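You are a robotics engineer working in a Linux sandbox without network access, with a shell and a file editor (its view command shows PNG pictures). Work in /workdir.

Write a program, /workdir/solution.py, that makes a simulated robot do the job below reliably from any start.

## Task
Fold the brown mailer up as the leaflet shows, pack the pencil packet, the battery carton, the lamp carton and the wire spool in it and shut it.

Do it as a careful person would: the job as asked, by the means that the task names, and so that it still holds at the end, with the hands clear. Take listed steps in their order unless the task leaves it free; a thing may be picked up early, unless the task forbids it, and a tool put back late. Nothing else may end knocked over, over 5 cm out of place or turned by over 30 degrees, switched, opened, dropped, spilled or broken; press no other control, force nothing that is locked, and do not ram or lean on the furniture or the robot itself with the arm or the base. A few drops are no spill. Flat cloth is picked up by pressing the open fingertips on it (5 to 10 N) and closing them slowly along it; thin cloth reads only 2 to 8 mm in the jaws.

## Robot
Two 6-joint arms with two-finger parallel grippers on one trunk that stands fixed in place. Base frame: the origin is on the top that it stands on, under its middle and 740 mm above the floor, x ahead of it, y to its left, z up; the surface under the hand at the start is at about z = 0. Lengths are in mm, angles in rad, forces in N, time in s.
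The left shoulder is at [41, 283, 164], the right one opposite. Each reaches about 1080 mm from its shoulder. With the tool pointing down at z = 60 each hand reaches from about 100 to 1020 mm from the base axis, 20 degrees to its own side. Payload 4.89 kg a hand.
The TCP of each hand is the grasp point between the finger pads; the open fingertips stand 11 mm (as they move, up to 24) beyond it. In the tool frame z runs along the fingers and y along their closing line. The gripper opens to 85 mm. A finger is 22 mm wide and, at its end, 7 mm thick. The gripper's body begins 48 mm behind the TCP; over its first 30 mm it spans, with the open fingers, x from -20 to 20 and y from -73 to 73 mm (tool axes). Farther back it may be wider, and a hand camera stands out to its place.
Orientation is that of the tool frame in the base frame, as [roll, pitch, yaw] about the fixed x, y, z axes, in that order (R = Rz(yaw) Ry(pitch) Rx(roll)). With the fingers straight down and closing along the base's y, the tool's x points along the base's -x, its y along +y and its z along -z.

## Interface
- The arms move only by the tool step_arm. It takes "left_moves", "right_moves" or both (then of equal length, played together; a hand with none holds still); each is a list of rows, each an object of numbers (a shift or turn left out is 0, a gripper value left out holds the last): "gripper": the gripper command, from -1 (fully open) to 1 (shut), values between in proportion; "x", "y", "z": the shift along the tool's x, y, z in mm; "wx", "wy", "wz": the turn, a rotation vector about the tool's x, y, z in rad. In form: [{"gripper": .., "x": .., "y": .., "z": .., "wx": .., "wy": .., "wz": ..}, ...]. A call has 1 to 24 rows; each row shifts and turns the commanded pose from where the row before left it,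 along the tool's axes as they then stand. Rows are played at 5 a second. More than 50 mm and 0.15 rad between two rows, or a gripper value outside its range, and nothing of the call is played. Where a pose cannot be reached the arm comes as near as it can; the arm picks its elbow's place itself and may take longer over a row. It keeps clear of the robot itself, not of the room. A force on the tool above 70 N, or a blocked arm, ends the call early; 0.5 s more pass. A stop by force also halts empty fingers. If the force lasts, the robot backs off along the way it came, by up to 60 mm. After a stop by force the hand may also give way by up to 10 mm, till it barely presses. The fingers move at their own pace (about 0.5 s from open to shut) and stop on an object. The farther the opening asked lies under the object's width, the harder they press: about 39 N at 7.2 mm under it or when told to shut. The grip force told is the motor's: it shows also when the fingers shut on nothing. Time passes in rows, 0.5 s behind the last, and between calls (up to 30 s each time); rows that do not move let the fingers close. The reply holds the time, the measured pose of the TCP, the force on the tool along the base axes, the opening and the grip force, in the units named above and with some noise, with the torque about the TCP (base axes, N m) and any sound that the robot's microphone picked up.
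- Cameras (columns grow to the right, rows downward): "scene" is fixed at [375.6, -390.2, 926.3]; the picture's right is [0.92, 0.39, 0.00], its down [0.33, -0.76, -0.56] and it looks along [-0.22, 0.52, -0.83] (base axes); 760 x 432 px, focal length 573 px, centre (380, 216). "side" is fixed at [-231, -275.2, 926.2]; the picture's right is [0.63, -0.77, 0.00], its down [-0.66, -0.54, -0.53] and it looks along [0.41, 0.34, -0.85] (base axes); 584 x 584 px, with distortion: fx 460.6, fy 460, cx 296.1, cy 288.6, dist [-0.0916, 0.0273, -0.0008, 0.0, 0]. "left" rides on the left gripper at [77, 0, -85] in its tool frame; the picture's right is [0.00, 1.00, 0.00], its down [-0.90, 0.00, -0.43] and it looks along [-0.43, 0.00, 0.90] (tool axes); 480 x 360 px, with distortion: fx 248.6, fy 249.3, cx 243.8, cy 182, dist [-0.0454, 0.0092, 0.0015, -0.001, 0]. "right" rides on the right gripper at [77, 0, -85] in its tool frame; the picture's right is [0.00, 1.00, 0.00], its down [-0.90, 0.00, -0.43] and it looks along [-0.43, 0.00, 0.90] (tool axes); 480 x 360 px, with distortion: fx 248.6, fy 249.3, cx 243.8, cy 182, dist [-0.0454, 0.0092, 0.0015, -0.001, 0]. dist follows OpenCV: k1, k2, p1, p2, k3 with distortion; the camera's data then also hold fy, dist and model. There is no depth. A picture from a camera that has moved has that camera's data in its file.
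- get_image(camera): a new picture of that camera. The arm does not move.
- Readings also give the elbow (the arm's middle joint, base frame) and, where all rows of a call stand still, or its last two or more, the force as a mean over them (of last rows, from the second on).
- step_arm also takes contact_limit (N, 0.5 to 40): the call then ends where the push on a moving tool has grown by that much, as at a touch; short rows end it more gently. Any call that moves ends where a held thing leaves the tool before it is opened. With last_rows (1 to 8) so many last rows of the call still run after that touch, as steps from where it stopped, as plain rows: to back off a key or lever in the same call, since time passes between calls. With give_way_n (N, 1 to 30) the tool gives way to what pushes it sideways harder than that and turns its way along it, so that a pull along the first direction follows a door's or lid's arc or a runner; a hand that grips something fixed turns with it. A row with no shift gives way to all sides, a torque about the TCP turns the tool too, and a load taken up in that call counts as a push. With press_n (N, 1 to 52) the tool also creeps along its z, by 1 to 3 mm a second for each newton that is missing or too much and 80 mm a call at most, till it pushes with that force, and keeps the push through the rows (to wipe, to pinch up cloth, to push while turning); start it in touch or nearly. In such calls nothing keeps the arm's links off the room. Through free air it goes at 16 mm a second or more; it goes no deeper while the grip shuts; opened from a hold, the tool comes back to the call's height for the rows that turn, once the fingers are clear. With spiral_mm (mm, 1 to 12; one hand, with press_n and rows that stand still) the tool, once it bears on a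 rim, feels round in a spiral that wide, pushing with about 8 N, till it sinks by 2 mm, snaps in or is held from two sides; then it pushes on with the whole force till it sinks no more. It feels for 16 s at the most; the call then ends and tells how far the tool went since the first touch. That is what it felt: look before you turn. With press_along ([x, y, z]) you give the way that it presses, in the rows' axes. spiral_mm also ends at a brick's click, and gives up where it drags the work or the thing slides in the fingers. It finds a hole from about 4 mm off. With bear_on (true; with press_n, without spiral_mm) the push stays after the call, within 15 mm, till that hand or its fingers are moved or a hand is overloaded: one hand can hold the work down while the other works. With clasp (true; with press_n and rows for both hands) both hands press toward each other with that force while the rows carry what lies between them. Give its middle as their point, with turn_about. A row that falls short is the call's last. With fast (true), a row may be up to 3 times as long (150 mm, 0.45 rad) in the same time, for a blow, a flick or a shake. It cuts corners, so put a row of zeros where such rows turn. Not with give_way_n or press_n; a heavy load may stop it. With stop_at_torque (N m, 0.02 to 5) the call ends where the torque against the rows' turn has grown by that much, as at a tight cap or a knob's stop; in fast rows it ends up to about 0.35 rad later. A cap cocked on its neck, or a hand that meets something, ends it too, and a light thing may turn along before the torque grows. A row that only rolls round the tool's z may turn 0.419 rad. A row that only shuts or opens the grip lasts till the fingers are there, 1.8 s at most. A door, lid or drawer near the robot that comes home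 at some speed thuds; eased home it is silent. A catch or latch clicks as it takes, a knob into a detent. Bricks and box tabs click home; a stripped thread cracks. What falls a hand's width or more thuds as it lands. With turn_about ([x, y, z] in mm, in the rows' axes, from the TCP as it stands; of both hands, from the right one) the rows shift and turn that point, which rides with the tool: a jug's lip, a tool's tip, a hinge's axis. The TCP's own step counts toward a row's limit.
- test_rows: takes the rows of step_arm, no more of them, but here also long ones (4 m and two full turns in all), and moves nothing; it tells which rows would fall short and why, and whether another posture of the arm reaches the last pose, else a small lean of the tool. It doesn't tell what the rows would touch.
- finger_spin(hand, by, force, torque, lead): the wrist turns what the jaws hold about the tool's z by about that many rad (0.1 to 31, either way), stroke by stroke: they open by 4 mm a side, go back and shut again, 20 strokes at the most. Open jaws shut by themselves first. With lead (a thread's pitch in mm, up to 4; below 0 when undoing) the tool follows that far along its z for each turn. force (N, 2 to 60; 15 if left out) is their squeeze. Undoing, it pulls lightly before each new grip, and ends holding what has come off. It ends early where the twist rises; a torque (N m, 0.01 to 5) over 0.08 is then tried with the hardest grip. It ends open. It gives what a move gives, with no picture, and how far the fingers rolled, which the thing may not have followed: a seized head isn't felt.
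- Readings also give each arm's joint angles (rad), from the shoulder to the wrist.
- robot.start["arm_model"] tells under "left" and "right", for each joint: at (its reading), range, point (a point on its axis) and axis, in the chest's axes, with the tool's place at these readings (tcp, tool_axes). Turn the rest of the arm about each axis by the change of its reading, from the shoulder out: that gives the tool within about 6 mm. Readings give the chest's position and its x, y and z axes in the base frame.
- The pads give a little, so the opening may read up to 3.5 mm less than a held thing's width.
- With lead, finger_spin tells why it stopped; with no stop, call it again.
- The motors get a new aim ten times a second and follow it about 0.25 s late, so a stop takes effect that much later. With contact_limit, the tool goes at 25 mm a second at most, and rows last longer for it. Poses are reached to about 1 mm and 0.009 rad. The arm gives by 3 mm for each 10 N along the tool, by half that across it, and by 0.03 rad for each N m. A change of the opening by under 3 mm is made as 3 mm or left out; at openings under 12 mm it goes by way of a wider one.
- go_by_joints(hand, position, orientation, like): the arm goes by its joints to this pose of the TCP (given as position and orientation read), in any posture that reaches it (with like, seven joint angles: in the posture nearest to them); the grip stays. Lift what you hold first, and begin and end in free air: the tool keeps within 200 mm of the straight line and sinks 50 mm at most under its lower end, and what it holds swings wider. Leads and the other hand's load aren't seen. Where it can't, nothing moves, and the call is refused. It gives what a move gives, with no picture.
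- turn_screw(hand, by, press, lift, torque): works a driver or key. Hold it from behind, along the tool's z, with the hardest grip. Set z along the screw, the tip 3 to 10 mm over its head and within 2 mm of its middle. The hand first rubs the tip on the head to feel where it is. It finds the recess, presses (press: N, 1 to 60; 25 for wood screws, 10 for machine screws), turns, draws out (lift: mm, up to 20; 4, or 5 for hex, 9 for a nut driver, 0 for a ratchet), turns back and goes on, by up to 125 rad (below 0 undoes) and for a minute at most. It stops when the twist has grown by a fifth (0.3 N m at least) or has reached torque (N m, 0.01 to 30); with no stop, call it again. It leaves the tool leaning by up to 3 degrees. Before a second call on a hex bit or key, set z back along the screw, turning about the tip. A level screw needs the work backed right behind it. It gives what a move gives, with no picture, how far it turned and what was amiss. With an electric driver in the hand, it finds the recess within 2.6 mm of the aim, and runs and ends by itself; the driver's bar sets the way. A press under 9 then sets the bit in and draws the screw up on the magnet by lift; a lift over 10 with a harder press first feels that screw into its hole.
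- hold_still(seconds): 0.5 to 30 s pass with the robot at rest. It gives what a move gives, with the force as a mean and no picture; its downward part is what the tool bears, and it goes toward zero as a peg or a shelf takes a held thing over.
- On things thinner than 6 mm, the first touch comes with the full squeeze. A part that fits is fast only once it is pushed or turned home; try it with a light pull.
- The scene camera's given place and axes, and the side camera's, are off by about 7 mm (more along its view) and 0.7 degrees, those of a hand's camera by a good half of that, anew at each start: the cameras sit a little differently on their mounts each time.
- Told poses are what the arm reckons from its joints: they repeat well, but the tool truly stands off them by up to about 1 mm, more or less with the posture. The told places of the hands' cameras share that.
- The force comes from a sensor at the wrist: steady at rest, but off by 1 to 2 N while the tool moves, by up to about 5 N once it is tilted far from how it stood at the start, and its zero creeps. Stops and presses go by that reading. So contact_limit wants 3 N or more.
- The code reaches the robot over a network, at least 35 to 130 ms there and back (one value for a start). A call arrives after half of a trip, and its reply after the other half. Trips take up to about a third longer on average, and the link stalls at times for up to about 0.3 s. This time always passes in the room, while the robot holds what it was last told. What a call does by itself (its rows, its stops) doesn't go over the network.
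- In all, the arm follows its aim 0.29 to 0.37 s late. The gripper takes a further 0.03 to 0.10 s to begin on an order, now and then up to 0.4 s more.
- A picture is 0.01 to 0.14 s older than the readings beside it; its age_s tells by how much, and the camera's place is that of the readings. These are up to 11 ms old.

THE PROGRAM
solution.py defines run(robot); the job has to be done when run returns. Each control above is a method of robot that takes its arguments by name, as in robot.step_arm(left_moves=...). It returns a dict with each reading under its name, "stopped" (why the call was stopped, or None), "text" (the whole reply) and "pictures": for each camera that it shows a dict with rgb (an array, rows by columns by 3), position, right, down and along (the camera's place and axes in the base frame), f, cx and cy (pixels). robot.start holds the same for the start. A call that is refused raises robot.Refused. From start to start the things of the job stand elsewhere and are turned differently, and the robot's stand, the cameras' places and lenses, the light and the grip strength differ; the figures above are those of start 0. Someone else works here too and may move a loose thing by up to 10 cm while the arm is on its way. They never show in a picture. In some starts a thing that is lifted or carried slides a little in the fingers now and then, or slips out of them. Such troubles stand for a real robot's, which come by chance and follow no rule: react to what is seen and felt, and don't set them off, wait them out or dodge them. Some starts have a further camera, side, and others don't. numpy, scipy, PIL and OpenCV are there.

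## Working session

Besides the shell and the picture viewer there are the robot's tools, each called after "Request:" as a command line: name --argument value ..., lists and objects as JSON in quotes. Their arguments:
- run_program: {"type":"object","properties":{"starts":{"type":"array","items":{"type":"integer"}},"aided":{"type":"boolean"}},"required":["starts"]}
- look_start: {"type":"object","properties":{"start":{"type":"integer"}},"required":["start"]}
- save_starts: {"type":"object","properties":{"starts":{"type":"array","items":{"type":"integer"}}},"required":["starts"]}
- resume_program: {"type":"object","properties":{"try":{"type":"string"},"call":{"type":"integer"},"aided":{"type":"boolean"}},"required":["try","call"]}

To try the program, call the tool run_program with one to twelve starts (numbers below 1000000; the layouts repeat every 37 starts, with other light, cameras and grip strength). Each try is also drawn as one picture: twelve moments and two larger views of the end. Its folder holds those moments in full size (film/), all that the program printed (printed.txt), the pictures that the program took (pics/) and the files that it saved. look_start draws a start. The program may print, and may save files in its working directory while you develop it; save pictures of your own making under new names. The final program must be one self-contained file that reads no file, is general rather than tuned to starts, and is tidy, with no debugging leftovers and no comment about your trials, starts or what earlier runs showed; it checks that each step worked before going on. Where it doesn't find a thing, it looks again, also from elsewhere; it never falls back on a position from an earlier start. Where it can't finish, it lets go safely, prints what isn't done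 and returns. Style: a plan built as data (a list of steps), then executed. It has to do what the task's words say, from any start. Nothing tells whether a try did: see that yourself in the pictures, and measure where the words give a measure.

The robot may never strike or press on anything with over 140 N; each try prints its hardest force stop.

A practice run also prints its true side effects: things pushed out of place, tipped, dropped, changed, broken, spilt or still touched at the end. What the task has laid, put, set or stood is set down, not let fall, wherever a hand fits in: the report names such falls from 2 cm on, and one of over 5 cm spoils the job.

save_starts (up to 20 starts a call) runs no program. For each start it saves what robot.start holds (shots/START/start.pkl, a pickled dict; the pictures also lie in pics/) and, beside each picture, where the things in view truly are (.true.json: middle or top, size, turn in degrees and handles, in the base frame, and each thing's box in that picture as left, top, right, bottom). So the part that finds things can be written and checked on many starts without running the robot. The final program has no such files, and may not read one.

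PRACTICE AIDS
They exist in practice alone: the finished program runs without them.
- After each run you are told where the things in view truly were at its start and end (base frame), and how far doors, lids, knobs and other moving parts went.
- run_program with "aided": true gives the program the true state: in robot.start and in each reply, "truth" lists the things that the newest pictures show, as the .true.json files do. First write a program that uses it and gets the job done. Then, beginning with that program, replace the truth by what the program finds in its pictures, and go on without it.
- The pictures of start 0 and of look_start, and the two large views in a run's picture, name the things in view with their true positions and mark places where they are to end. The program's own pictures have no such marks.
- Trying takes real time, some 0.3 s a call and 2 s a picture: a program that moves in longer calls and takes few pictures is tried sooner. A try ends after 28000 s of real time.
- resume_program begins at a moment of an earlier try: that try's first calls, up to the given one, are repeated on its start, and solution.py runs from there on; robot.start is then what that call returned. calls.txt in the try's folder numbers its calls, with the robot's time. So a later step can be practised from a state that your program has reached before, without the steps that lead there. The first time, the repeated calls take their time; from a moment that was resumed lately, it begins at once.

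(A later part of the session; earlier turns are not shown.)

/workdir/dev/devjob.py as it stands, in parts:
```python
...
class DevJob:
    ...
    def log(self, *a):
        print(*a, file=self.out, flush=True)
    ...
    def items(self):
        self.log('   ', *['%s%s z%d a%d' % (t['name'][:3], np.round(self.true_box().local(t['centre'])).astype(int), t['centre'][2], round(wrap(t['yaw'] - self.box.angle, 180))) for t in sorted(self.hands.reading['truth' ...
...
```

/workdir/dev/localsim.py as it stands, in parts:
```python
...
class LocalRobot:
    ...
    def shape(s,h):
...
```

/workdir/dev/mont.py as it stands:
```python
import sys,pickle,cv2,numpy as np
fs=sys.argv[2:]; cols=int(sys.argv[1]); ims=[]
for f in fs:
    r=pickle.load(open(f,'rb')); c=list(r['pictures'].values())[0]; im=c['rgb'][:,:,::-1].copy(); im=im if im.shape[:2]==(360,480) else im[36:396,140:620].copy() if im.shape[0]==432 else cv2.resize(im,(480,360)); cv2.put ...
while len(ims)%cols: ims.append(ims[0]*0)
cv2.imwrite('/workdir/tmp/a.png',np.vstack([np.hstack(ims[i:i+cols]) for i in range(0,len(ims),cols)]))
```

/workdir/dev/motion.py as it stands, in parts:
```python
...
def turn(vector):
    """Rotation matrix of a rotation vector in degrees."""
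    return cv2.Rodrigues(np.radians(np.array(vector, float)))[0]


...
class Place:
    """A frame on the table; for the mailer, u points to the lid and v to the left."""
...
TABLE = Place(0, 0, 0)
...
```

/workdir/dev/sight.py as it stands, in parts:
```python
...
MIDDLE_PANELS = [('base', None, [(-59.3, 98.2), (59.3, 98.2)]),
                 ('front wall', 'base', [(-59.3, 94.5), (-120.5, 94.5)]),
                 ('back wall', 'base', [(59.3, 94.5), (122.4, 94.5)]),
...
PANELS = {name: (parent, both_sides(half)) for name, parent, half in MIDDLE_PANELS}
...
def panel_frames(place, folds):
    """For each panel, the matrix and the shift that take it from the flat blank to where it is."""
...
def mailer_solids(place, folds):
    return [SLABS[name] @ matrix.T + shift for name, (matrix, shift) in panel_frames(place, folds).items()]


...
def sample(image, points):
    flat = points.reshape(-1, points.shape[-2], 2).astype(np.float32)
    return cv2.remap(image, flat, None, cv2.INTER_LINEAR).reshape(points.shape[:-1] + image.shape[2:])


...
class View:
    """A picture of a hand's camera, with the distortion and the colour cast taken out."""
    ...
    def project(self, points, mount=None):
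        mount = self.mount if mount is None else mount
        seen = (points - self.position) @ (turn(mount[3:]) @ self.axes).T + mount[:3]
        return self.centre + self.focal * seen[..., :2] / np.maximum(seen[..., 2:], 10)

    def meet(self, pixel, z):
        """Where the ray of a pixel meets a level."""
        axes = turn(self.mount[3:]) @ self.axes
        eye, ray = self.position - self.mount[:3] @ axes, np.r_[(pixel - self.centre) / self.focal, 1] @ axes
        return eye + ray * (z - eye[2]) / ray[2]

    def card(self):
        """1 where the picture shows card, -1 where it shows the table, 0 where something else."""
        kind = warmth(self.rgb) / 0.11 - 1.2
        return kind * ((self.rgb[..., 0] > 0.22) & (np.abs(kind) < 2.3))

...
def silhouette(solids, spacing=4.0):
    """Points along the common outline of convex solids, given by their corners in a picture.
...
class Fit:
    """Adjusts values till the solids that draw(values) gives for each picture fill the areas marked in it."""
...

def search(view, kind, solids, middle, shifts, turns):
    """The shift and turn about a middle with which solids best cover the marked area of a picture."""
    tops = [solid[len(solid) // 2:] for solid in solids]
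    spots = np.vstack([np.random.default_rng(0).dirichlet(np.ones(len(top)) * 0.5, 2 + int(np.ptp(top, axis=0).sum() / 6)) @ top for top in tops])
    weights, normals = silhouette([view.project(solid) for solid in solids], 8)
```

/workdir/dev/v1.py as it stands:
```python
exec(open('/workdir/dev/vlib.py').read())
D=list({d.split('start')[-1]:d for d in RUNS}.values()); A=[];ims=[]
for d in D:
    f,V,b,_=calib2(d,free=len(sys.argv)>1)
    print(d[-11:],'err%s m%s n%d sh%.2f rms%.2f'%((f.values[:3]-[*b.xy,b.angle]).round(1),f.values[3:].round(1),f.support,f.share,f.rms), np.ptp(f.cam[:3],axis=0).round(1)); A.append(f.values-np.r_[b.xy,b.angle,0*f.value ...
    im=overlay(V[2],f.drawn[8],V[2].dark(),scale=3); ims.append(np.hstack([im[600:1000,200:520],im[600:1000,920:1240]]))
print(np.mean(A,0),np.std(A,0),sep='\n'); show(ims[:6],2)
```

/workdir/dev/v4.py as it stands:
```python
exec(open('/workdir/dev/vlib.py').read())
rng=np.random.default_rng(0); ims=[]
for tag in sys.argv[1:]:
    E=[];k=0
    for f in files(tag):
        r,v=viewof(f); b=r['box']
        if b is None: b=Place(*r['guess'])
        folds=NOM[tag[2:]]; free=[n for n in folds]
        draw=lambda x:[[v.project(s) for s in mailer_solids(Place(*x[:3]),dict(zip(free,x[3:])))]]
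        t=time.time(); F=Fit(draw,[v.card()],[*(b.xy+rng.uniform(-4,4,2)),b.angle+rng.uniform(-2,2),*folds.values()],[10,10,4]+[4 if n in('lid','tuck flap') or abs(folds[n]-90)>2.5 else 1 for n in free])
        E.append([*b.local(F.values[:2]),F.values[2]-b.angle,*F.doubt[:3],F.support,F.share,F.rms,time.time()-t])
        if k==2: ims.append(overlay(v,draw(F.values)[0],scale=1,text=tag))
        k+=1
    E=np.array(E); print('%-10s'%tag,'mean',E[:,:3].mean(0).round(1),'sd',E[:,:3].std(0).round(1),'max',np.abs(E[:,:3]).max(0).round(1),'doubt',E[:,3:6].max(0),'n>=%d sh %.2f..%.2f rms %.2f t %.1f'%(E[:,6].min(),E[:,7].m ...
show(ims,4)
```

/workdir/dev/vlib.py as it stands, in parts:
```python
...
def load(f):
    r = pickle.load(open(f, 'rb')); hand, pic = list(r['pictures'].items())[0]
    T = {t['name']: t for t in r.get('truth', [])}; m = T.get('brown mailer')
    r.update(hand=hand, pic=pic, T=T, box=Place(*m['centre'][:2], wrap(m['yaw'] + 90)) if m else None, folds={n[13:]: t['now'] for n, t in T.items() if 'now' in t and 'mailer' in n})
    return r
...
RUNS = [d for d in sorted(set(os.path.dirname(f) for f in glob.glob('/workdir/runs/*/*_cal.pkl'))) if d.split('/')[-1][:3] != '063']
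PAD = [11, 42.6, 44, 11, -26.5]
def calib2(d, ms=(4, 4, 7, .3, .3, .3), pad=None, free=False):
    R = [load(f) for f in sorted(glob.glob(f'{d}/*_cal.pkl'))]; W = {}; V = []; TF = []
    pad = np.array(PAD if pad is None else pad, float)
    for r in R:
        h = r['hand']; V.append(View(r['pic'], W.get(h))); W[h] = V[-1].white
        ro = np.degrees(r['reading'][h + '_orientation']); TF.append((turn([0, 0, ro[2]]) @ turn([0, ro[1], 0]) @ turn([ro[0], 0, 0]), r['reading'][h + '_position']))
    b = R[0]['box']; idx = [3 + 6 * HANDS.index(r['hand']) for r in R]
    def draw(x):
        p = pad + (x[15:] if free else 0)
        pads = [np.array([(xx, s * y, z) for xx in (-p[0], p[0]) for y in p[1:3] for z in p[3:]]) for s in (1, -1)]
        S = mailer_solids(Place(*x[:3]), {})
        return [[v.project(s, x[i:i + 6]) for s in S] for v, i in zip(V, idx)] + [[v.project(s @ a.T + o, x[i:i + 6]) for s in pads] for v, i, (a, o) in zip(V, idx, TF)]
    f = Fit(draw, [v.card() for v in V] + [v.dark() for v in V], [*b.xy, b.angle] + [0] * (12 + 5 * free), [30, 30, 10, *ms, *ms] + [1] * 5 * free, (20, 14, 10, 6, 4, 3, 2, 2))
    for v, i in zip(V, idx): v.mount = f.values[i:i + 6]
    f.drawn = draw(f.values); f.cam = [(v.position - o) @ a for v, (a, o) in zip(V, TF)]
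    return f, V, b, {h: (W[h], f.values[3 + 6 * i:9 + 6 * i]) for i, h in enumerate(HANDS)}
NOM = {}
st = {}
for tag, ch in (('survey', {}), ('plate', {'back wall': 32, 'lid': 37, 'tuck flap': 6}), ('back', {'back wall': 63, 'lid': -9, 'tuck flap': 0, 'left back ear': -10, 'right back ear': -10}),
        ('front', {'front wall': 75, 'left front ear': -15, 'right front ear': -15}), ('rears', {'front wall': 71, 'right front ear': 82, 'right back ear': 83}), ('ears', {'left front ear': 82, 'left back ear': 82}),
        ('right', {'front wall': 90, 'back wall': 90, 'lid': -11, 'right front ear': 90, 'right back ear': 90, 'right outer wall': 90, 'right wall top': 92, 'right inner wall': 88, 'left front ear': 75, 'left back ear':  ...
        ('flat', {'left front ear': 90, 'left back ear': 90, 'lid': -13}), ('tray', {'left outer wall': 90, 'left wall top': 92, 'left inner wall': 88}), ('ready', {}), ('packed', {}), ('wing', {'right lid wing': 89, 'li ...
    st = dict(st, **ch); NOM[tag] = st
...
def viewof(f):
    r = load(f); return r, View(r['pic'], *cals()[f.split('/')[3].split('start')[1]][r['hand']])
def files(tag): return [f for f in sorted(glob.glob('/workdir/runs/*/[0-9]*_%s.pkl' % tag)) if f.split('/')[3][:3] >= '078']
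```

View /workdir/tmp/a.png

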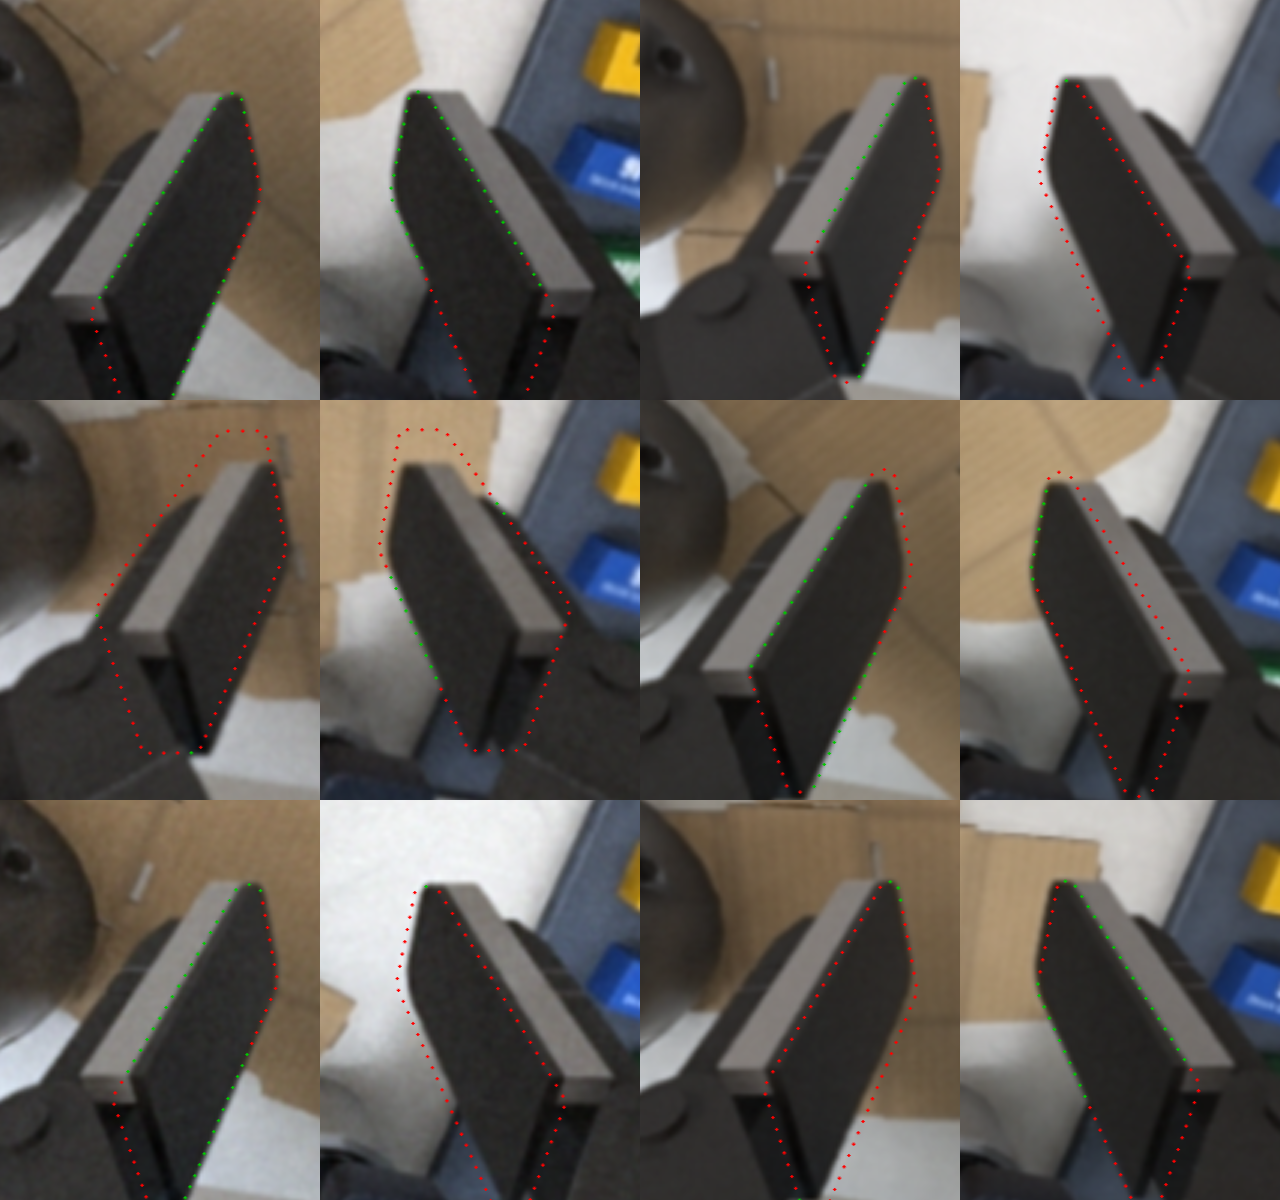

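```bash
cd /workdir/dev; python3 - <<'E'
s=open('vlib.py').read()
s=s.replace('''ro = np.degrees(r['reading'][h + '_orientation']); TF.append((turn([0, 0, ro[2]]) @ turn([0, ro[1], 0]) @ turn([ro[0], 0, 0]), r['reading'][h + '_position']))''',
'''ro = np.degrees(S0[h + '_orientation']); a = turn([0, 0, ro[2]]) @ turn([0, ro[1], 0]) @ turn([ro[0], 0, 0]); v0 = View(S0['pictures'][h], 1); v = V[-1]
        M = v.axes.T @ v0.axes; TF.append((M @ a, v.position + M @ (S0[h + '_position'] - v0.position)))''')
s=s.replace("    pad = np.array(PAD","    S0 = pickle.load(open('/workdir/shots/%s/start.pkl' % d.split('start')[1], 'rb'))\n    pad = np.array(PAD")
s=s.replace("PAD = [11, 42.6, 44, 11, -26.5]","PAD = [10.3, 42.2, 44.2, 11.2, -25.5]")
s=s.replace("[1] * 5 * free","[.5] * 5 * free")
open('vlib.py','w').write(s)
E
python3 v1.py free; python3 v1.py
```

```text
/081_start0 err[ 0.1 -1.6  0.3] m[-1.4  2.3 -4.3  0.2 -0.1 -0.1  0.2  0.4 -4.9 -0.5 -0.3  0.5 -0.6 -0.4  0.4  0.   0.2] n1428 sh0.73 rms0.22 [0. 0. 0.]
/079_start1 err[ 1.  -1.1  0.5] m[ 2.1  0.9  3.3  0.1  0.3  0.3  1.2  0.6  2.6 -0.4  0.2  0.1 -0.5  0.2  0.9  0.1  0.1] n1314 sh0.71 rms0.18 [0. 0. 0.]
061_start19 err[ 0.7 -1.3 -0.2] m[ 0.5 -5.5  3.  -0.4 -0.2  0.  -4.9 -9.1 -6.5 -0.3 -0.2  0.2  2.4 -0.4  3.   0.   0.2] n1302 sh0.64 rms0.24 [0. 0. 0.]
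/061_start4 err[ 1.3  1.  -0.3] m[-0.3 -1.1 -3.  -0.1  0.   0.2 -1.9 -0.4 -4.2  0.2 -0.4 -0.2 -0.5 -0.2  0.5 -0.1  0.2] n1230 sh0.73 rms0.19 [0. 0. 0.]
/084_start3 err[-0.1 -0.8  0.3] m[  0.1   0.4  -3.6   0.    0.3   0.1  -1.9  -0.3 -15.7  -0.4  -0.1  -0.2  -0.6  -0.4   0.6   0.3   0.4] n1544 sh0.74 rms0.19 [0. 0. 0.]
/079_start9 err[ 0.8 -0.  -0.6] m[ 1.8  0.3 -1.7 -0.2 -0.5 -0.1 -1.  -1.1 -0.   0.1  0.4  0.4 -0.5 -0.3  0.3 -0.3  0.1] n1376 sh0.71 rms0.17 [0. 0. 0.]
081_start12 err[ 0.9 -0.2  0.2] m[-2.8  3.7 -4.1  0.3 -0.2  0.3 -3.6 -1.8 -5.6  0.2  0.1  0.1 -0.2 -0.4 -0.3 -0.1  0.2] n1429 sh0.73 rms0.15 [0. 0. 0.]
084_start15 err[ 1.3 -0.7 -0.4] m[-4.5 -0.4 -7.6 -0.1 -0.4 -0.3 -2.6 -2.1  5.3  0.2  0.2 -0.1 -0.4 -0.7 -0.2  0.1  0.5] n1259 sh0.71 rms0.20 [0. 0. 0.]
/081_start8 err[ 1.8 -1.3 -0. ] m[-1.4 -1.1 -1.9  0.4 -0.2  0.1  2.3 -1.1 -8.3  0.2 -0.2  0.2 -0.5 -0.6  0.1 -0.   0.2] n1672 sh0.80 rms0.16 [0. 0. 0.]
084_start13 err[1.9 0.4 0. ] m[-0.8  0.2  0.1 -0.2 -0.3 -0.3  0.6  0.3  8.   0.3 -0.1  0.2 -0.2 -0.3 -0.2 -0.3  0.1] n1527 sh0.78 rms0.21 [0. 0. 0.]
/084_start6 err[ 0.5 -1.4  0.5] m[ 0.1 -7.2  1.2  0.2  0.6  0.3 -2.3 -4.5 -3.1  0.3 -0.2  0.6 -0.6 -0.5  0.3  0.2  0.4] n1272 sh0.70 rms0.19 [0. 0. 0.]
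[ 0.92 -0.63  0.01 -0.61 -0.68 -1.69  0.03 -0.05  0.04 -1.26 -1.73 -2.95 -0.01 -0.06  0.16 -0.21 -0.37  0.49 -0.01  0.23]
[0.59 0.8  0.35 1.84 3.01 3.19 0.23 0.3  0.21 2.07 2.71 6.37 0.3  0.23 0.25 0.83 0.24 0.86 0.17 0.13]
/081_start0 err[-0.1 -1.7  0.3] m[-1.3  2.2 -3.9  0.2 -0.1 -0.1  0.3  0.2 -4.4 -0.5 -0.4  0.5] n1429 sh0.73 rms0.24 [0. 0. 0.]
/079_start1 err[ 1.  -1.1  0.5] m[ 2.  -0.1  2.9 -0.   0.3  0.2  1.2 -0.3  2.2 -0.5  0.2  0. ] n1294 sh0.70 rms0.21 [0. 0. 0.]
061_start19 err[ 0.8 -1.4 -0.2] m[ 0.5 -1.8  4.2  0.1 -0.2  0.  -5.3 -5.7 -5.4  0.1 -0.1  0.2] n1450 sh0.75 rms0.19 [0. 0. 0.]
/061_start4 err[ 1.2  1.  -0.3] m[-0.3 -1.5 -2.6 -0.1  0.   0.1 -1.9 -0.8 -3.9  0.2 -0.4 -0.2] n1210 sh0.71 rms0.20 [0. 0. 0.]
/084_start3 err[-0.1 -0.7  0.3] m[  0.2   0.   -3.2  -0.    0.2   0.1  -1.9  -0.6 -15.5  -0.4  -0.1  -0.2] n1524 sh0.73 rms0.25 [0. 0. 0.]
/079_start9 err[ 0.8 -0.1 -0.6] m[ 1.9  0.3 -1.4 -0.2 -0.5 -0.1 -1.  -1.1  0.3  0.1  0.4  0.4] n1352 sh0.69 rms0.17 [0. 0. 0.]
081_start12 err[ 0.9 -0.2  0.2] m[-2.9  4.2 -3.5  0.3 -0.2  0.3 -3.6 -1.3 -5.   0.2  0.1  0.1] n1416 sh0.73 rms0.17 [0. 0. 0.]
084_start15 err[ 1.2 -1.1 -0.3] m[-4.5 -0.2 -6.3 -0.1 -0.4 -0.2 -2.5 -1.5  6.1  0.3  0.2 -0. ] n1235 sh0.69 rms0.24 [0. 0. 0.]
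/081_start8 err[ 1.9 -1.1 -0.1] m[-1.5 -0.6 -1.4  0.5 -0.2  0.1  2.3 -0.8 -7.9  0.3 -0.2  0.2] n1641 sh0.79 rms0.18 [0. 0. 0.]
084_start13 err[1.9 0.3 0. ] m[-0.9  0.7  0.3 -0.1 -0.3 -0.3  0.6  0.7  8.6  0.3 -0.   0.2] n1513 sh0.77 rms0.22 [0. 0. 0.]
/084_start6 err[ 0.6 -1.2  0.4] m[ 0.1 -7.3  1.9  0.2  0.6  0.2 -2.4 -4.5 -2.4  0.3 -0.2  0.6] n1282 sh0.71 rms0.25 [0. 0. 0.]
[ 0.92 -0.66  0.01 -0.63 -0.37 -1.18  0.07 -0.06  0.03 -1.28 -1.42 -2.48  0.04 -0.05  0.15]
[0.63 0.8  0.34 1.82 2.7  3.04 0.2  0.3  0.19 2.13 1.84 6.35 0.32 0.23 0.24]
```

View /workdir/tmp/a.png

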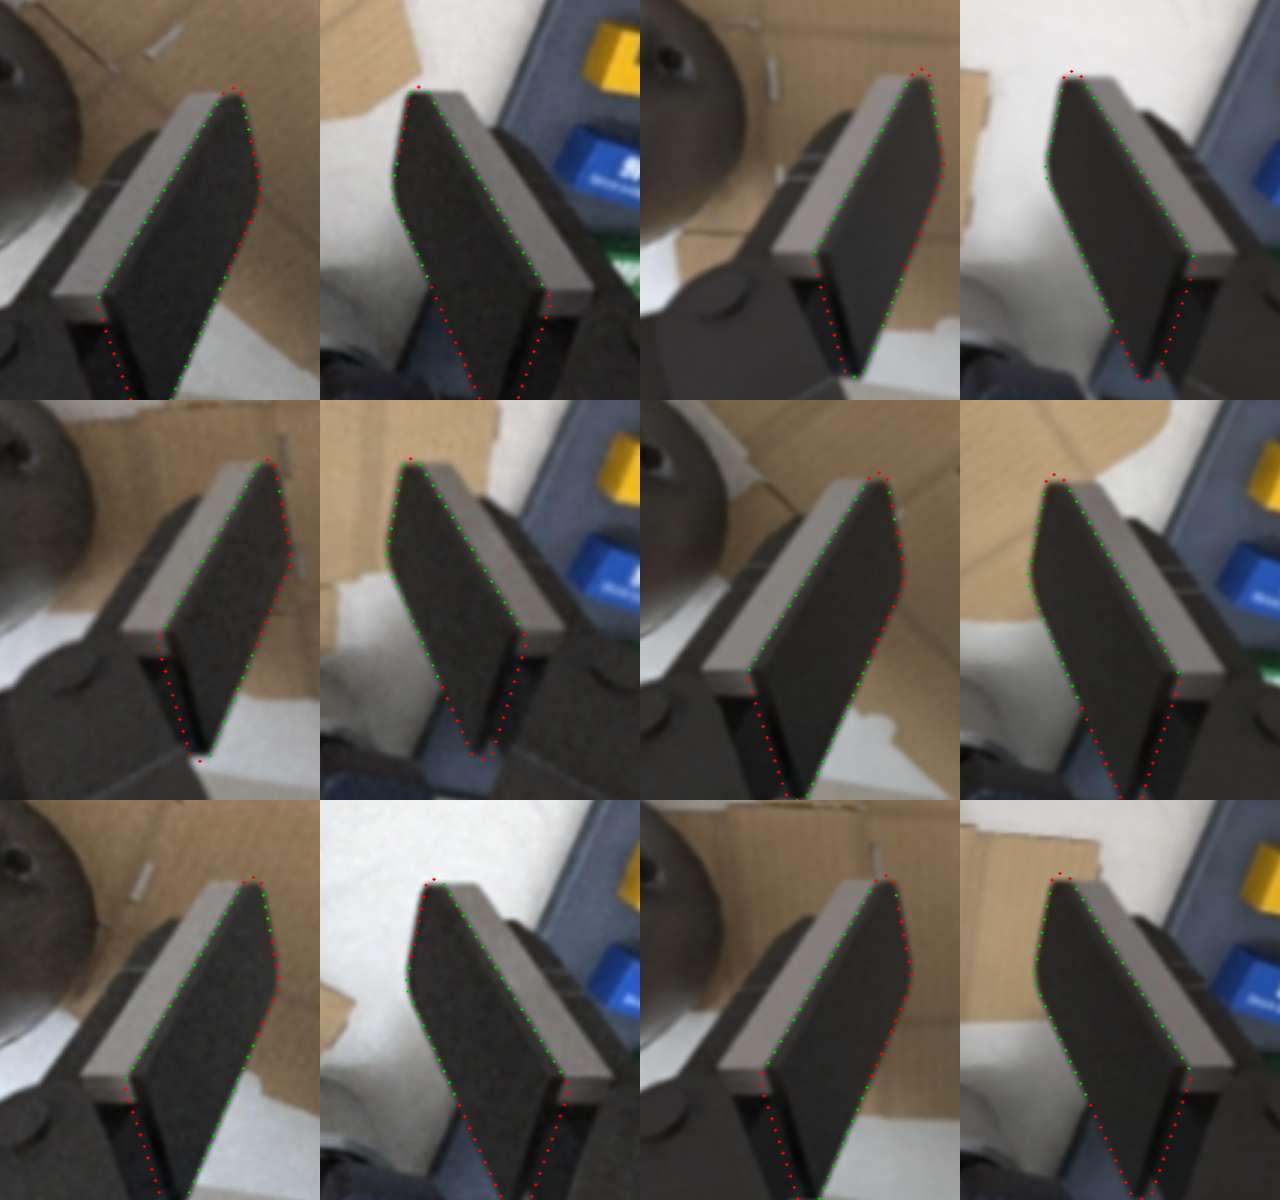

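```bash
cd /workdir/dev; python3 - <<'E'
s=open('vlib.py').read()
s=s.replace("PAD = [10.3, 42.2, 44.2, 11.2, -25.5]","PAD = [10.5, 42.2, 44.2, 10.8, -25.5, 10.5]")
s=s.replace("for xx in (-p[0], p[0]) for y in p[1:3] for z in p[3:]]","for xx in (-p[0], p[5]) for y in p[1:3] for z in p[3:5]]")
s=s.replace("(12 + 5 * free)","(12 + 6 * free)").replace("[.5] * 5 * free","[.3, .3, .3, .3, .01, .01] * free").replace("(20, 14, 10, 6, 4, 3, 2, 2))","(20, 14, 10, 6, 4, 3, 2, 2), 2)")
open('vlib.py','w').write(s)
E
python3 v1.py free | cut -c1-150
```

```text
/081_start0 err[ 0.1 -1.7  0.3] m[-1.3  2.  -4.2  0.2 -0.1 -0.1  0.3 -0.  -4.7 -0.5 -0.4  0.5 -0.4 -0.3 -0.3  0.3  0.  -0. ] n2880 sh0.71 rms0.23 [0. 
/079_start1 err[ 1.  -1.1  0.5] m[ 2.1  0.7  3.3  0.1  0.3  0.3  1.2  0.3  2.7 -0.4  0.2  0.1 -0.5  0.2  0.3  0.3 -0.  -0. ] n2666 sh0.70 rms0.18 [0. 
061_start19 err[ 0.6 -1.2 -0.2] m[  0.4  -6.4   2.   -0.6  -0.1   0.   -4.8 -10.   -7.4  -0.5  -0.2   0.2   1.7  -1.1   3.8  -0.4  -0.    0. ] n2661 s
/061_start4 err[ 1.2  0.9 -0.3] m[-0.3 -1.6 -2.8 -0.1  0.   0.2 -1.9 -1.  -4.   0.2 -0.4 -0.2 -0.2 -0.1 -0.2  0.2  0.  -0. ] n2504 sh0.71 rms0.18 [0. 
/084_start3 err[-0.1 -0.8  0.3] m[  0.2   0.1  -3.4  -0.    0.2   0.1  -1.8  -0.5 -15.6  -0.4  -0.1  -0.2  -0.7  -0.4  -0.1   0.5   0.   -0. ] n3125 s
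/079_start9 err[ 0.8  0.  -0.6] m[ 1.9 -0.1 -1.6 -0.2 -0.5 -0.1 -0.9 -1.5  0.   0.1  0.4  0.4 -0.3 -0.2 -0.4  0.1  0.  -0. ] n2799 sh0.69 rms0.17 [0. 
081_start12 err[ 0.8 -0.3  0.3] m[-2.7  3.4 -3.9  0.2 -0.2  0.3 -3.5 -2.1 -5.4  0.1  0.   0.1 -0.1 -0.4 -0.7  0.2  0.  -0. ] n2928 sh0.73 rms0.15 [0. 
084_start15 err[ 1.3 -0.7 -0.4] m[-4.5 -0.9 -7.3 -0.1 -0.4 -0.3 -2.6 -2.5  5.6  0.2  0.2 -0.1 -0.4 -0.7 -0.7  0.2  0.  -0. ] n2570 sh0.69 rms0.18 [0. 
/081_start8 err[ 1.7 -1.3  0. ] m[-1.3 -1.4 -1.8  0.4 -0.2  0.2  2.4 -1.4 -8.2  0.2 -0.2  0.2 -0.4 -0.5 -0.5  0.3  0.  -0. ] n3406 sh0.79 rms0.17 [0. 
084_start13 err[1.9 0.3 0. ] m[-0.9 -0.1  0.2 -0.2 -0.3 -0.3  0.6 -0.   8.2  0.2 -0.   0.2 -0.  -0.2 -0.6  0.1  0.  -0. ] n3107 sh0.77 rms0.21 [0. 0. 
/084_start6 err[ 0.5 -1.5  0.5] m[ 0.1 -7.5  1.4  0.2  0.5  0.3 -2.2 -4.8 -2.9  0.2 -0.2  0.7 -0.6 -0.5 -0.3  0.3  0.  -0. ] n2621 sh0.69 rms0.19 [0. 
[ 0.9  -0.66  0.03 -0.56 -1.08 -1.64 -0.03 -0.07  0.05 -1.21 -2.13 -2.88 -0.06 -0.07  0.18 -0.18 -0.4   0.04  0.18  0.    0.  ]
[0.58 0.78 0.36 1.82 3.09 3.   0.25 0.3  0.22 2.06 2.85 6.44 0.31 0.24 0.26 0.61 0.33 1.23 0.22 0.   0.  ]
```

```bash
cd /workdir/dev; sed -i 's/PAD = \[10.5, 42.2, 44.2, 10.8, -25.5, 10.5\]/PAD = [10.3, 41.85, 43.85, 11.0, -25.5, 10.3]/; s/(20, 14, 10, 6, 4, 3, 2, 2), 2)/(20, 14, 10, 6, 4, 3, 2, 2))/' vlib.py; python3 v1.py | cut -c1-130; rm ../tmp/cals.pkl; python3 v4.py r_survey l_plate r_back r_front r_rears l_rears l_ears r_ears l_right l_carried l_flat l_tray l_ready l_packed l_wing l_wings
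```

```text
/081_start0 err[ 0.1 -1.6  0.3] m[-1.3  1.6 -4.4  0.1 -0.1 -0.1  0.3 -0.3 -4.8 -0.5 -0.3  0.5] n1406 sh0.72 rms0.23 [0. 0. 0.]
/079_start1 err[ 1.1 -1.2  0.5] m[ 1.9 -0.6  2.4 -0.1  0.3  0.2  1.1 -0.9  1.7 -0.6  0.2  0. ] n1284 sh0.69 rms0.24 [0. 0. 0.]
061_start19 err[ 0.8 -1.3 -0.2] m[ 0.5 -2.4  3.9  0.  -0.2  0.  -5.1 -6.1 -5.8  0.1 -0.2  0.2] n1449 sh0.75 rms0.19 [0. 0. 0.]
/061_start4 err[ 1.3  1.  -0.3] m[-0.3 -2.  -3.2 -0.2  0.   0.2 -1.9 -1.3 -4.5  0.1 -0.4 -0.2] n1212 sh0.71 rms0.18 [0. 0. 0.]
/084_start3 err[-0.1 -0.8  0.3] m[  0.1  -0.5  -3.5  -0.1   0.3   0.1  -1.8  -1.3 -15.5  -0.5  -0.1  -0.2] n1523 sh0.73 rms0.22 [0
/079_start9 err[ 0.8 -0.  -0.6] m[ 1.9 -0.3 -1.8 -0.2 -0.5 -0.1 -1.  -1.7 -0.1  0.   0.4  0.4] n1371 sh0.70 rms0.16 [0. 0. 0.]
081_start12 err[ 0.9 -0.2  0.2] m[-2.8  3.6 -3.9  0.2 -0.2  0.3 -3.6 -1.8 -5.3  0.2  0.1  0.1] n1425 sh0.73 rms0.15 [0. 0. 0.]
084_start15 err[ 1.3 -0.9 -0.4] m[-4.5 -0.7 -6.7 -0.1 -0.4 -0.3 -2.5 -2.1  5.9  0.2  0.2 -0.1] n1246 sh0.70 rms0.21 [0. 0. 0.]
/081_start8 err[ 1.8 -1.2 -0. ] m[-1.4 -1.3 -1.6  0.4 -0.2  0.1  2.3 -1.4 -8.   0.2 -0.2  0.2] n1645 sh0.79 rms0.17 [0. 0. 0.]
084_start13 err[1.9 0.4 0. ] m[-0.8  0.   0.  -0.2 -0.3 -0.3  0.6  0.2  8.   0.2 -0.1  0.2] n1512 sh0.77 rms0.21 [0. 0. 0.]
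/084_start6 err[ 0.6 -1.4  0.5] m[ 0.1 -7.7  1.5  0.2  0.6  0.3 -2.4 -5.1 -2.7  0.2 -0.2  0.6] n1270 sh0.70 rms0.21 [0. 0. 0.]
[ 0.94 -0.67  0.02 -0.6  -0.93 -1.56 -0.   -0.06  0.04 -1.27 -1.98 -2.84 -0.03 -0.06  0.16]
[0.58 0.79 0.35 1.8  2.68 3.07 0.2  0.31 0.2  2.1  1.83 6.26 0.32 0.23 0.24]
r_survey   mean [ 0.3 -1.2  0.1] sd [1.  1.  0.3] max [3.1 3.9 0.4] doubt [0.34 0.42 0.13] n>=113 sh 0.66..0.87 rms 0.13 t 0.1
l_plate    mean [ 0.5 -0.2  0.1] sd [0.7 1.  0.2] max [1.6 1.7 0.5] doubt [0.34 0.5  0.14] n>=106 sh 0.61..0.82 rms 0.17 t 0.1
r_back     mean [-0.5 -1.6 -0. ] sd [1.1 0.5 0.3] max [2.6 2.3 0.7] doubt [0.19 0.28 0.09] n>=132 sh 0.76..0.86 rms 0.16 t 0.1
r_front    mean [-0.6 -1.6  0.2] sd [1.  0.6 0.3] max [2.1 2.8 0.5] doubt [0.57 0.35 0.18] n>=116 sh 0.78..0.90 rms 0.17 t 0.1
r_rears    mean [-0.4 -1.3  0.2] sd [0.8 0.4 0.3] max [2.  2.  0.5] doubt [0.51 0.28 0.17] n>=142 sh 0.89..0.95 rms 0.24 t 0.1
l_rears    mean [0.7 0.6 0.2] sd [0.5 0.7 0.3] max [1.3 1.8 0.6] doubt [0.54 0.35 0.17] n>=115 sh 0.65..0.88 rms 0.20 t 0.1
l_ears     mean [0.9 0.3 0.2] sd [0.4 0.7 0.3] max [1.7 1.5 0.7] doubt [0.47 0.3  0.16] n>=135 sh 0.80..0.98 rms 0.26 t 0.1
r_ears     mean [-0.5 -1.5  0.3] sd [0.8 0.5 0.3] max [1.5 2.3 0.6] doubt [0.54 0.29 0.17] n>=135 sh 0.85..0.95 rms 0.25 t 0.1
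l_right    mean [1.2 0.5 0.3] sd [0.6 0.6 0.4] max [2.5 1.5 0.9] doubt [0.54 0.48 0.21] n>=100 sh 0.74..0.97 rms 0.22 t 0.1
l_carried  mean [1.7 0.5 0.3] sd [0.7 0.7 0.3] max [2.6 1.5 1.1] doubt [0.34 0.34 0.12] n>=132 sh 0.88..0.98 rms 0.33 t 0.2
l_flat     mean [ 1.1  0.6 -0. ] sd [0.6 0.3 0.2] max [2.2 1.4 0.3] doubt [0.46 0.37 0.17] n>=135 sh 0.88..0.97 rms 0.48 t 0.1
l_tray     mean [ 1.  -0.1 -0.1] sd [0.5 0.6 0.1] max [1.9 0.8 0.4] doubt [0.57 0.33 0.19] n>=112 sh 0.93..0.98 rms 0.57 t 0.1
l_ready    mean [ 1.2 -0.1 -0.1] sd [0.9 0.6 0.1] max [2.6 0.9 0.4] doubt [0.64 0.29 0.21] n>=112 sh 0.93..0.98 rms 0.57 t 0.2
l_packed   mean [ 1.3 -0.   0.1] sd [0.6 0.6 0.2] max [2.2 1.1 0.5] doubt [0.63 0.29 0.21] n>=109 sh 0.90..1.00 rms 0.55 t 0.1
l_wing     mean [ 1.5 -0.1  0.1] sd [1.  0.6 0.3] max [2.6 1.2 0.4] doubt [0.56 0.29 0.21] n>=106 sh 0.87..0.99 rms 0.57 t 0.2
l_wings    mean [ 1.4 -0.3 -0.1] sd [0.5 0.5 0.3] max [2.1 1.1 0.5] doubt [0.21 0.28 0.19] n>=131 sh 0.92..0.98 rms 0.61 t 0.2
```

```bash
cd /workdir; R=runs/084_start13; python3 dev/mont.py 4 $R/28[46]* $R/29* $R/3[0-4]*.pkl
```

```text
(no output)
```

View /workdir/tmp/a.png

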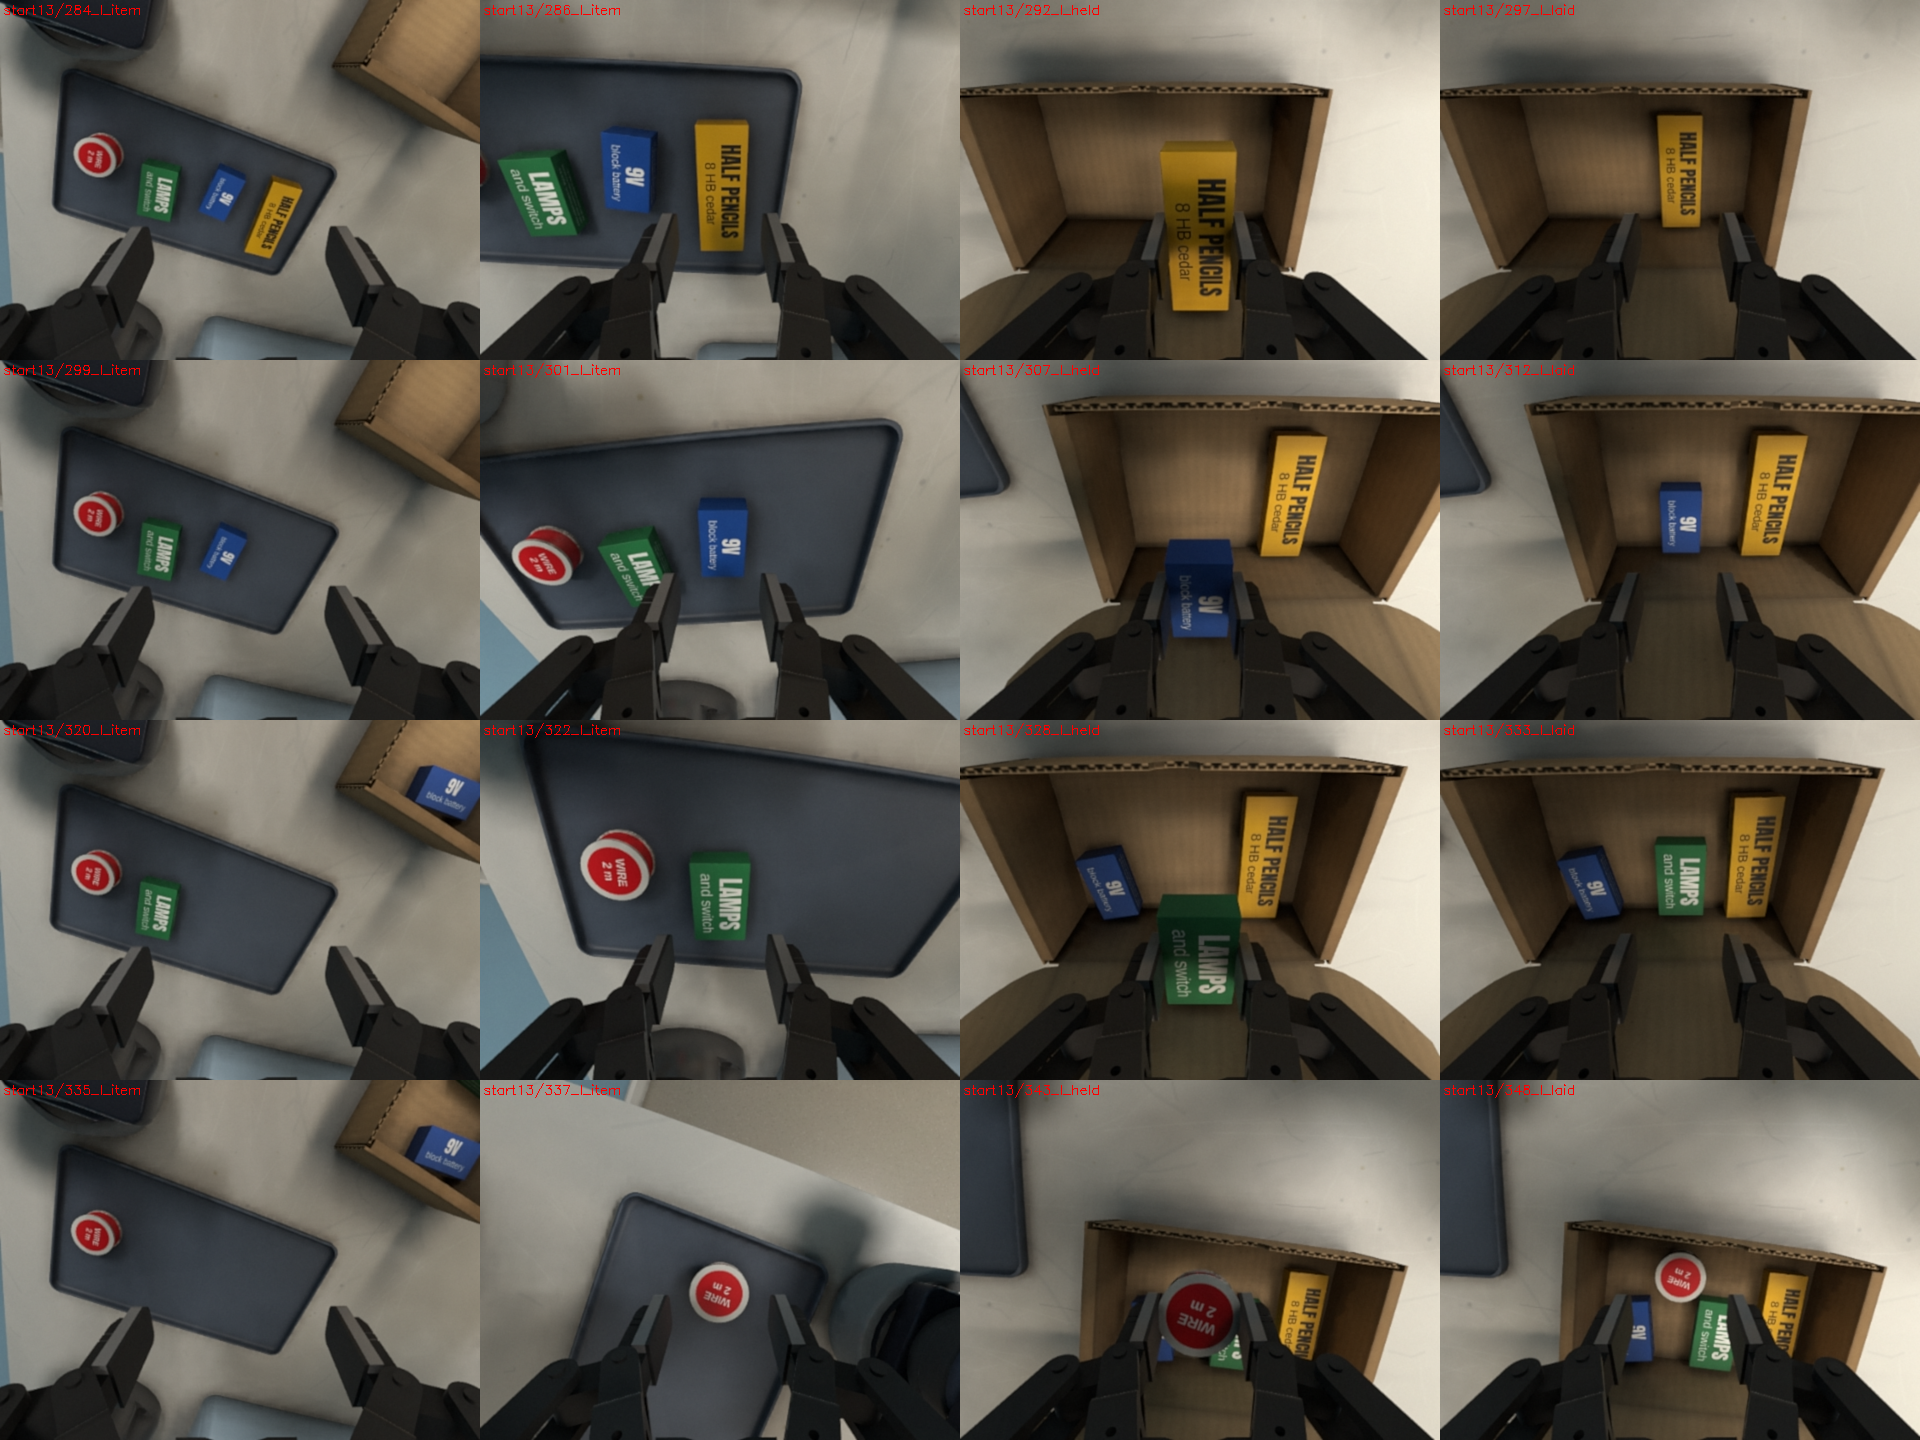

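```bash
cd /workdir/dev; python3 - <<'E'
s=open('sight.py').read()
s=s[:s.index('def search(')]
s=s.replace('''        eye, ray = self.position - self.mount[:3] @ axes, np.r_[(pixel - self.centre) / self.focal, 1] @ axes
        return eye + ray * (z - eye[2]) / ray[2]
''','''        eye = self.position - self.mount[:3] @ axes
        rays = (pixels - self.centre) / self.focal @ axes[:2] + axes[2]
        return eye + rays * ((z - eye[2]) / rays[..., 2])[..., None]
''').replace('''    def meet(self, pixel, z):
        """Where the ray of a pixel meets a level."""''','''    def meet(self, pixels, z):
        """Where the rays of pixels meet a level."""''')
s+='''def search(view, guess, folds, reach, swing):
    """The place near a guess at which the mailer's outline best parts card from table."""
    solids = mailer_solids(TABLE, folds)
    axes = turn([0, 0, guess.angle])
    drawn = [view.project(solid @ axes.T + (*guess.xy, 0)) for solid in solids]
    weights, normals = silhouette(drawn, 12)
    pixels, heights = weights @ np.vstack(drawn), weights @ np.vstack(solids)[:, 2]
    bands = (-18, -7, 7, 18)
    probes = (np.vstack([view.meet(pixels + band * normals, heights) for band in bands]) - (*guess.xy, 0)) @ axes
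    signs = -np.repeat(np.sign(bands), len(pixels))
    kind = np.clip(view.card(), -0.7, 0.7)
    for reach, step, swing, turn_step in ((reach, 10, swing, 5), (8, 2, 4, 1)):
        grid = np.arange(-reach, reach + 1, step)
        spots = np.stack(np.meshgrid(grid + guess.xy[0], grid + guess.xy[1], 0), axis=-1).reshape(-1, 1, 3)
        angles = guess.angle + np.arange(-swing, swing + 1, turn_step)
        scores = [sample(kind, view.project(spots + probes @ turn([0, 0, angle]).T)) @ signs for angle in angles]
        best, spot = np.unravel_index(np.argmax(scores), np.shape(scores))
        guess = Place(*spots[spot, 0, :2], angles[best])
    return guess


def fit_mailer(view, guess, folds, loose=()):
    """Fit the mailer's place and folds, starting from a guess; the loose folds may be far from theirs."""
    def draw(values):
        return [[view.project(solid) for solid in mailer_solids(Place(*values[:3]), dict(zip(folds, values[3:])))]]

    spread = [15 if name in loose else 1 if angle == 90 else 4 for name, angle in folds.items()]
    return Fit(draw, [view.card()], [*guess.xy, guess.angle, *folds.values()], [10, 10, 4, *spread])


def cut_edge_angle(view, place, folds, name):
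    """The fold at which a standing panel's cut edge best follows the dark line that it makes in a picture."""
    light = np.log(view.rgb[..., 0] + 0.05)
    lines = cv2.GaussianBlur(cv2.morphologyEx(light, cv2.MORPH_BLACKHAT, np.ones((9, 9))), (0, 0), 1.5)
    outline = np.array(PANELS[name][1])
    edge = np.vstack([np.linspace(a, b, int(np.linalg.norm(b - a) / 2), endpoint=False) for a, b in zip(outline, outline[1:])])
    angles, scores = np.arange(-25, 125, 2), []
    for angle in angles:
        matrix, shift = panel_frames(place, {**folds, name: angle})[name]
        darkness = np.sort(sample(lines, view.project(edge @ matrix[:, :2].T + shift)[None])[0])
        scores.append(np.minimum(darkness[len(edge) // 2:], 0.4).mean())
    return angles[np.argmax(scores)], np.array(scores)
'''
open('sight.py','w').write(s)
E
cat > v6.py <<'E'
exec(open('/workdir/dev/vlib.py').read())
for tag,names in (('r_back',['front wall']),('r_front',['front wall','right front ear','right back ear']),('r_rears',['front wall','right front ear','right back ear']),('l_rears',['left front ear','left back ear']),('l_ears',['left front ear','left back ear']),('l_right',['left front ear','left back ear']),('l_flat',['left front ear','left back ear']),('l_wing',['left lid wing']),('l_wings',['left lid wing'])):
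    out={n:[] for n in names}
    for f in files(tag):
        r,v=viewof(f); folds=NOM[tag[2:]]; F=fit_mailer(v,r['box'] or Place(*r['guess']),folds); p=Place(*F.values[:3]); fo=dict(zip(folds,F.values[3:]))
        for n in names:
            a,sc=cut_edge_angle(v,p,fo,n); far=np.abs(np.arange(-25,125,2)-a)>14
            out[n].append('%d/%s(%.0f,%.0f)'%(a,'%.0f'%r['folds'][n] if n in r['folds'] else '-',100*sc.max(),100*sc[far].max()))
    for n in names: print(tag,n,*out[n][:9])
E
python3 v6.py
```

```text
r_back front wall 91/-(7,4) 89/-(7,4) 93/-(5,4) 91/-(5,4) 91/-(6,4) 91/-(7,4) 89/-(8,5) 91/-(6,4) 91/-(6,5)
r_front front wall 77/76(9,5) 77/76(10,4) 77/76(18,7) 75/75(9,9) 75/75(11,8) 77/76(15,6) 75/76(15,8) 77/76(20,7) 75/75(22,10)
r_front right front ear -17/-(14,5) -17/-(15,5) -17/-(25,6) -15/-(13,5) -17/-(16,5) -17/-(19,7) -17/-(18,6) -17/-(26,7) -15/-(25,6)
r_front right back ear -25/-10(18,9) -23/-10(20,11) -15/-10(21,17) -25/-9(19,9) -21/-10(19,10) -13/-9(20,14) -15/-9(23,16) -11/-10(18,13) -15/-10(12,10)
r_rears front wall 71/71(12,8) 71/71(14,9) 71/71(22,10) 69/70(10,8) 71/70(11,8) 71/72(17,10) 71/70(19,10) 73/72(21,9) 69/70(21,11)
r_rears right front ear 79/-(22,5) 79/-(24,5) 81/82(30,9) 79/-(22,5) 79/-(23,5) 81/81(29,8) 79/-(31,9) 81/-(29,8) 81/-(32,9)
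r_rears right back ear 83/83(21,18) 83/84(22,17) 81/-(27,14) 83/-(18,14) 83/83(20,17) 83/-(27,16) 83/83(26,18) 83/83(31,13) 83/-(26,12)
l_rears left front ear -17/-(14,5) -17/-(11,6) -17/-(14,6) -13/-(14,5) -17/-(14,5) -15/-(15,6) -17/-(10,5) -15/-(15,6) -17/-(15,7)
l_rears left back ear -25/-10(20,10) -13/-10(16,11) -19/-10(21,14) -23/-9(21,12) -25/-10(21,11) -25/-10(17,11) -9/-10(10,10) -13/-9(12,10) -21/-10(22,14)
l_ears left front ear 83/-(16,6) 81/-(15,6) 83/-(19,6) 81/-(19,7) 83/-(17,8) 83/-(12,5) 83/-(19,8) 83/-(19,7) 83/-(13,6)
l_ears left back ear 89/90(17,8) 81/80(16,8) 89/90(19,9) 81/81(20,16) -25/81(19,19) 79/80(15,9) 81/81(23,11) 81/82(21,16) -25/80(18,15)
l_right left front ear 77/-(10,6) 77/-(10,7) 75/-(11,7) 73/-(11,7) 75/-(9,6) 69/-(9,7) 75/-(11,7) 73/-(12,8) 77/-(14,9)
l_right left back ear 77/-(18,17) 77/-(18,11) 73/-(23,17) 71/-(22,15) 71/-(17,11) -25/-(19,16) -25/-(22,17) 71/-(22,16) 77/-(25,15)
l_flat left front ear 87/-(10,6) 81/-(10,6) 77/-(11,7) 85/-(13,7) 81/-(8,5) 83/-(10,5) 83/-(10,5) 85/-(13,7) 83/-(15,7)
l_flat left back ear -25/-(21,18) 89/-(21,8) 89/-(22,17) 89/-(22,17) 89/-(17,7) -25/-(19,17) -25/-(18,16) 89/-(22,17) 89/-(25,18)
l_wing left lid wing 77/-0(30,14) 79/-0(28,12) 77/-1(33,12) 77/-0(29,15) 75/0(23,19) 77/-0(30,13) 77/-0(28,11) 75/-0(31,13) 75/-1(35,14)
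l_wings left lid wing 73/89(39,19) 73/89(38,12) 73/89(40,21) 73/89(39,16) 73/89(37,13) 73/89(39,15) 73/89(35,16) 73/89(39,20) 73/89(40,21)
```

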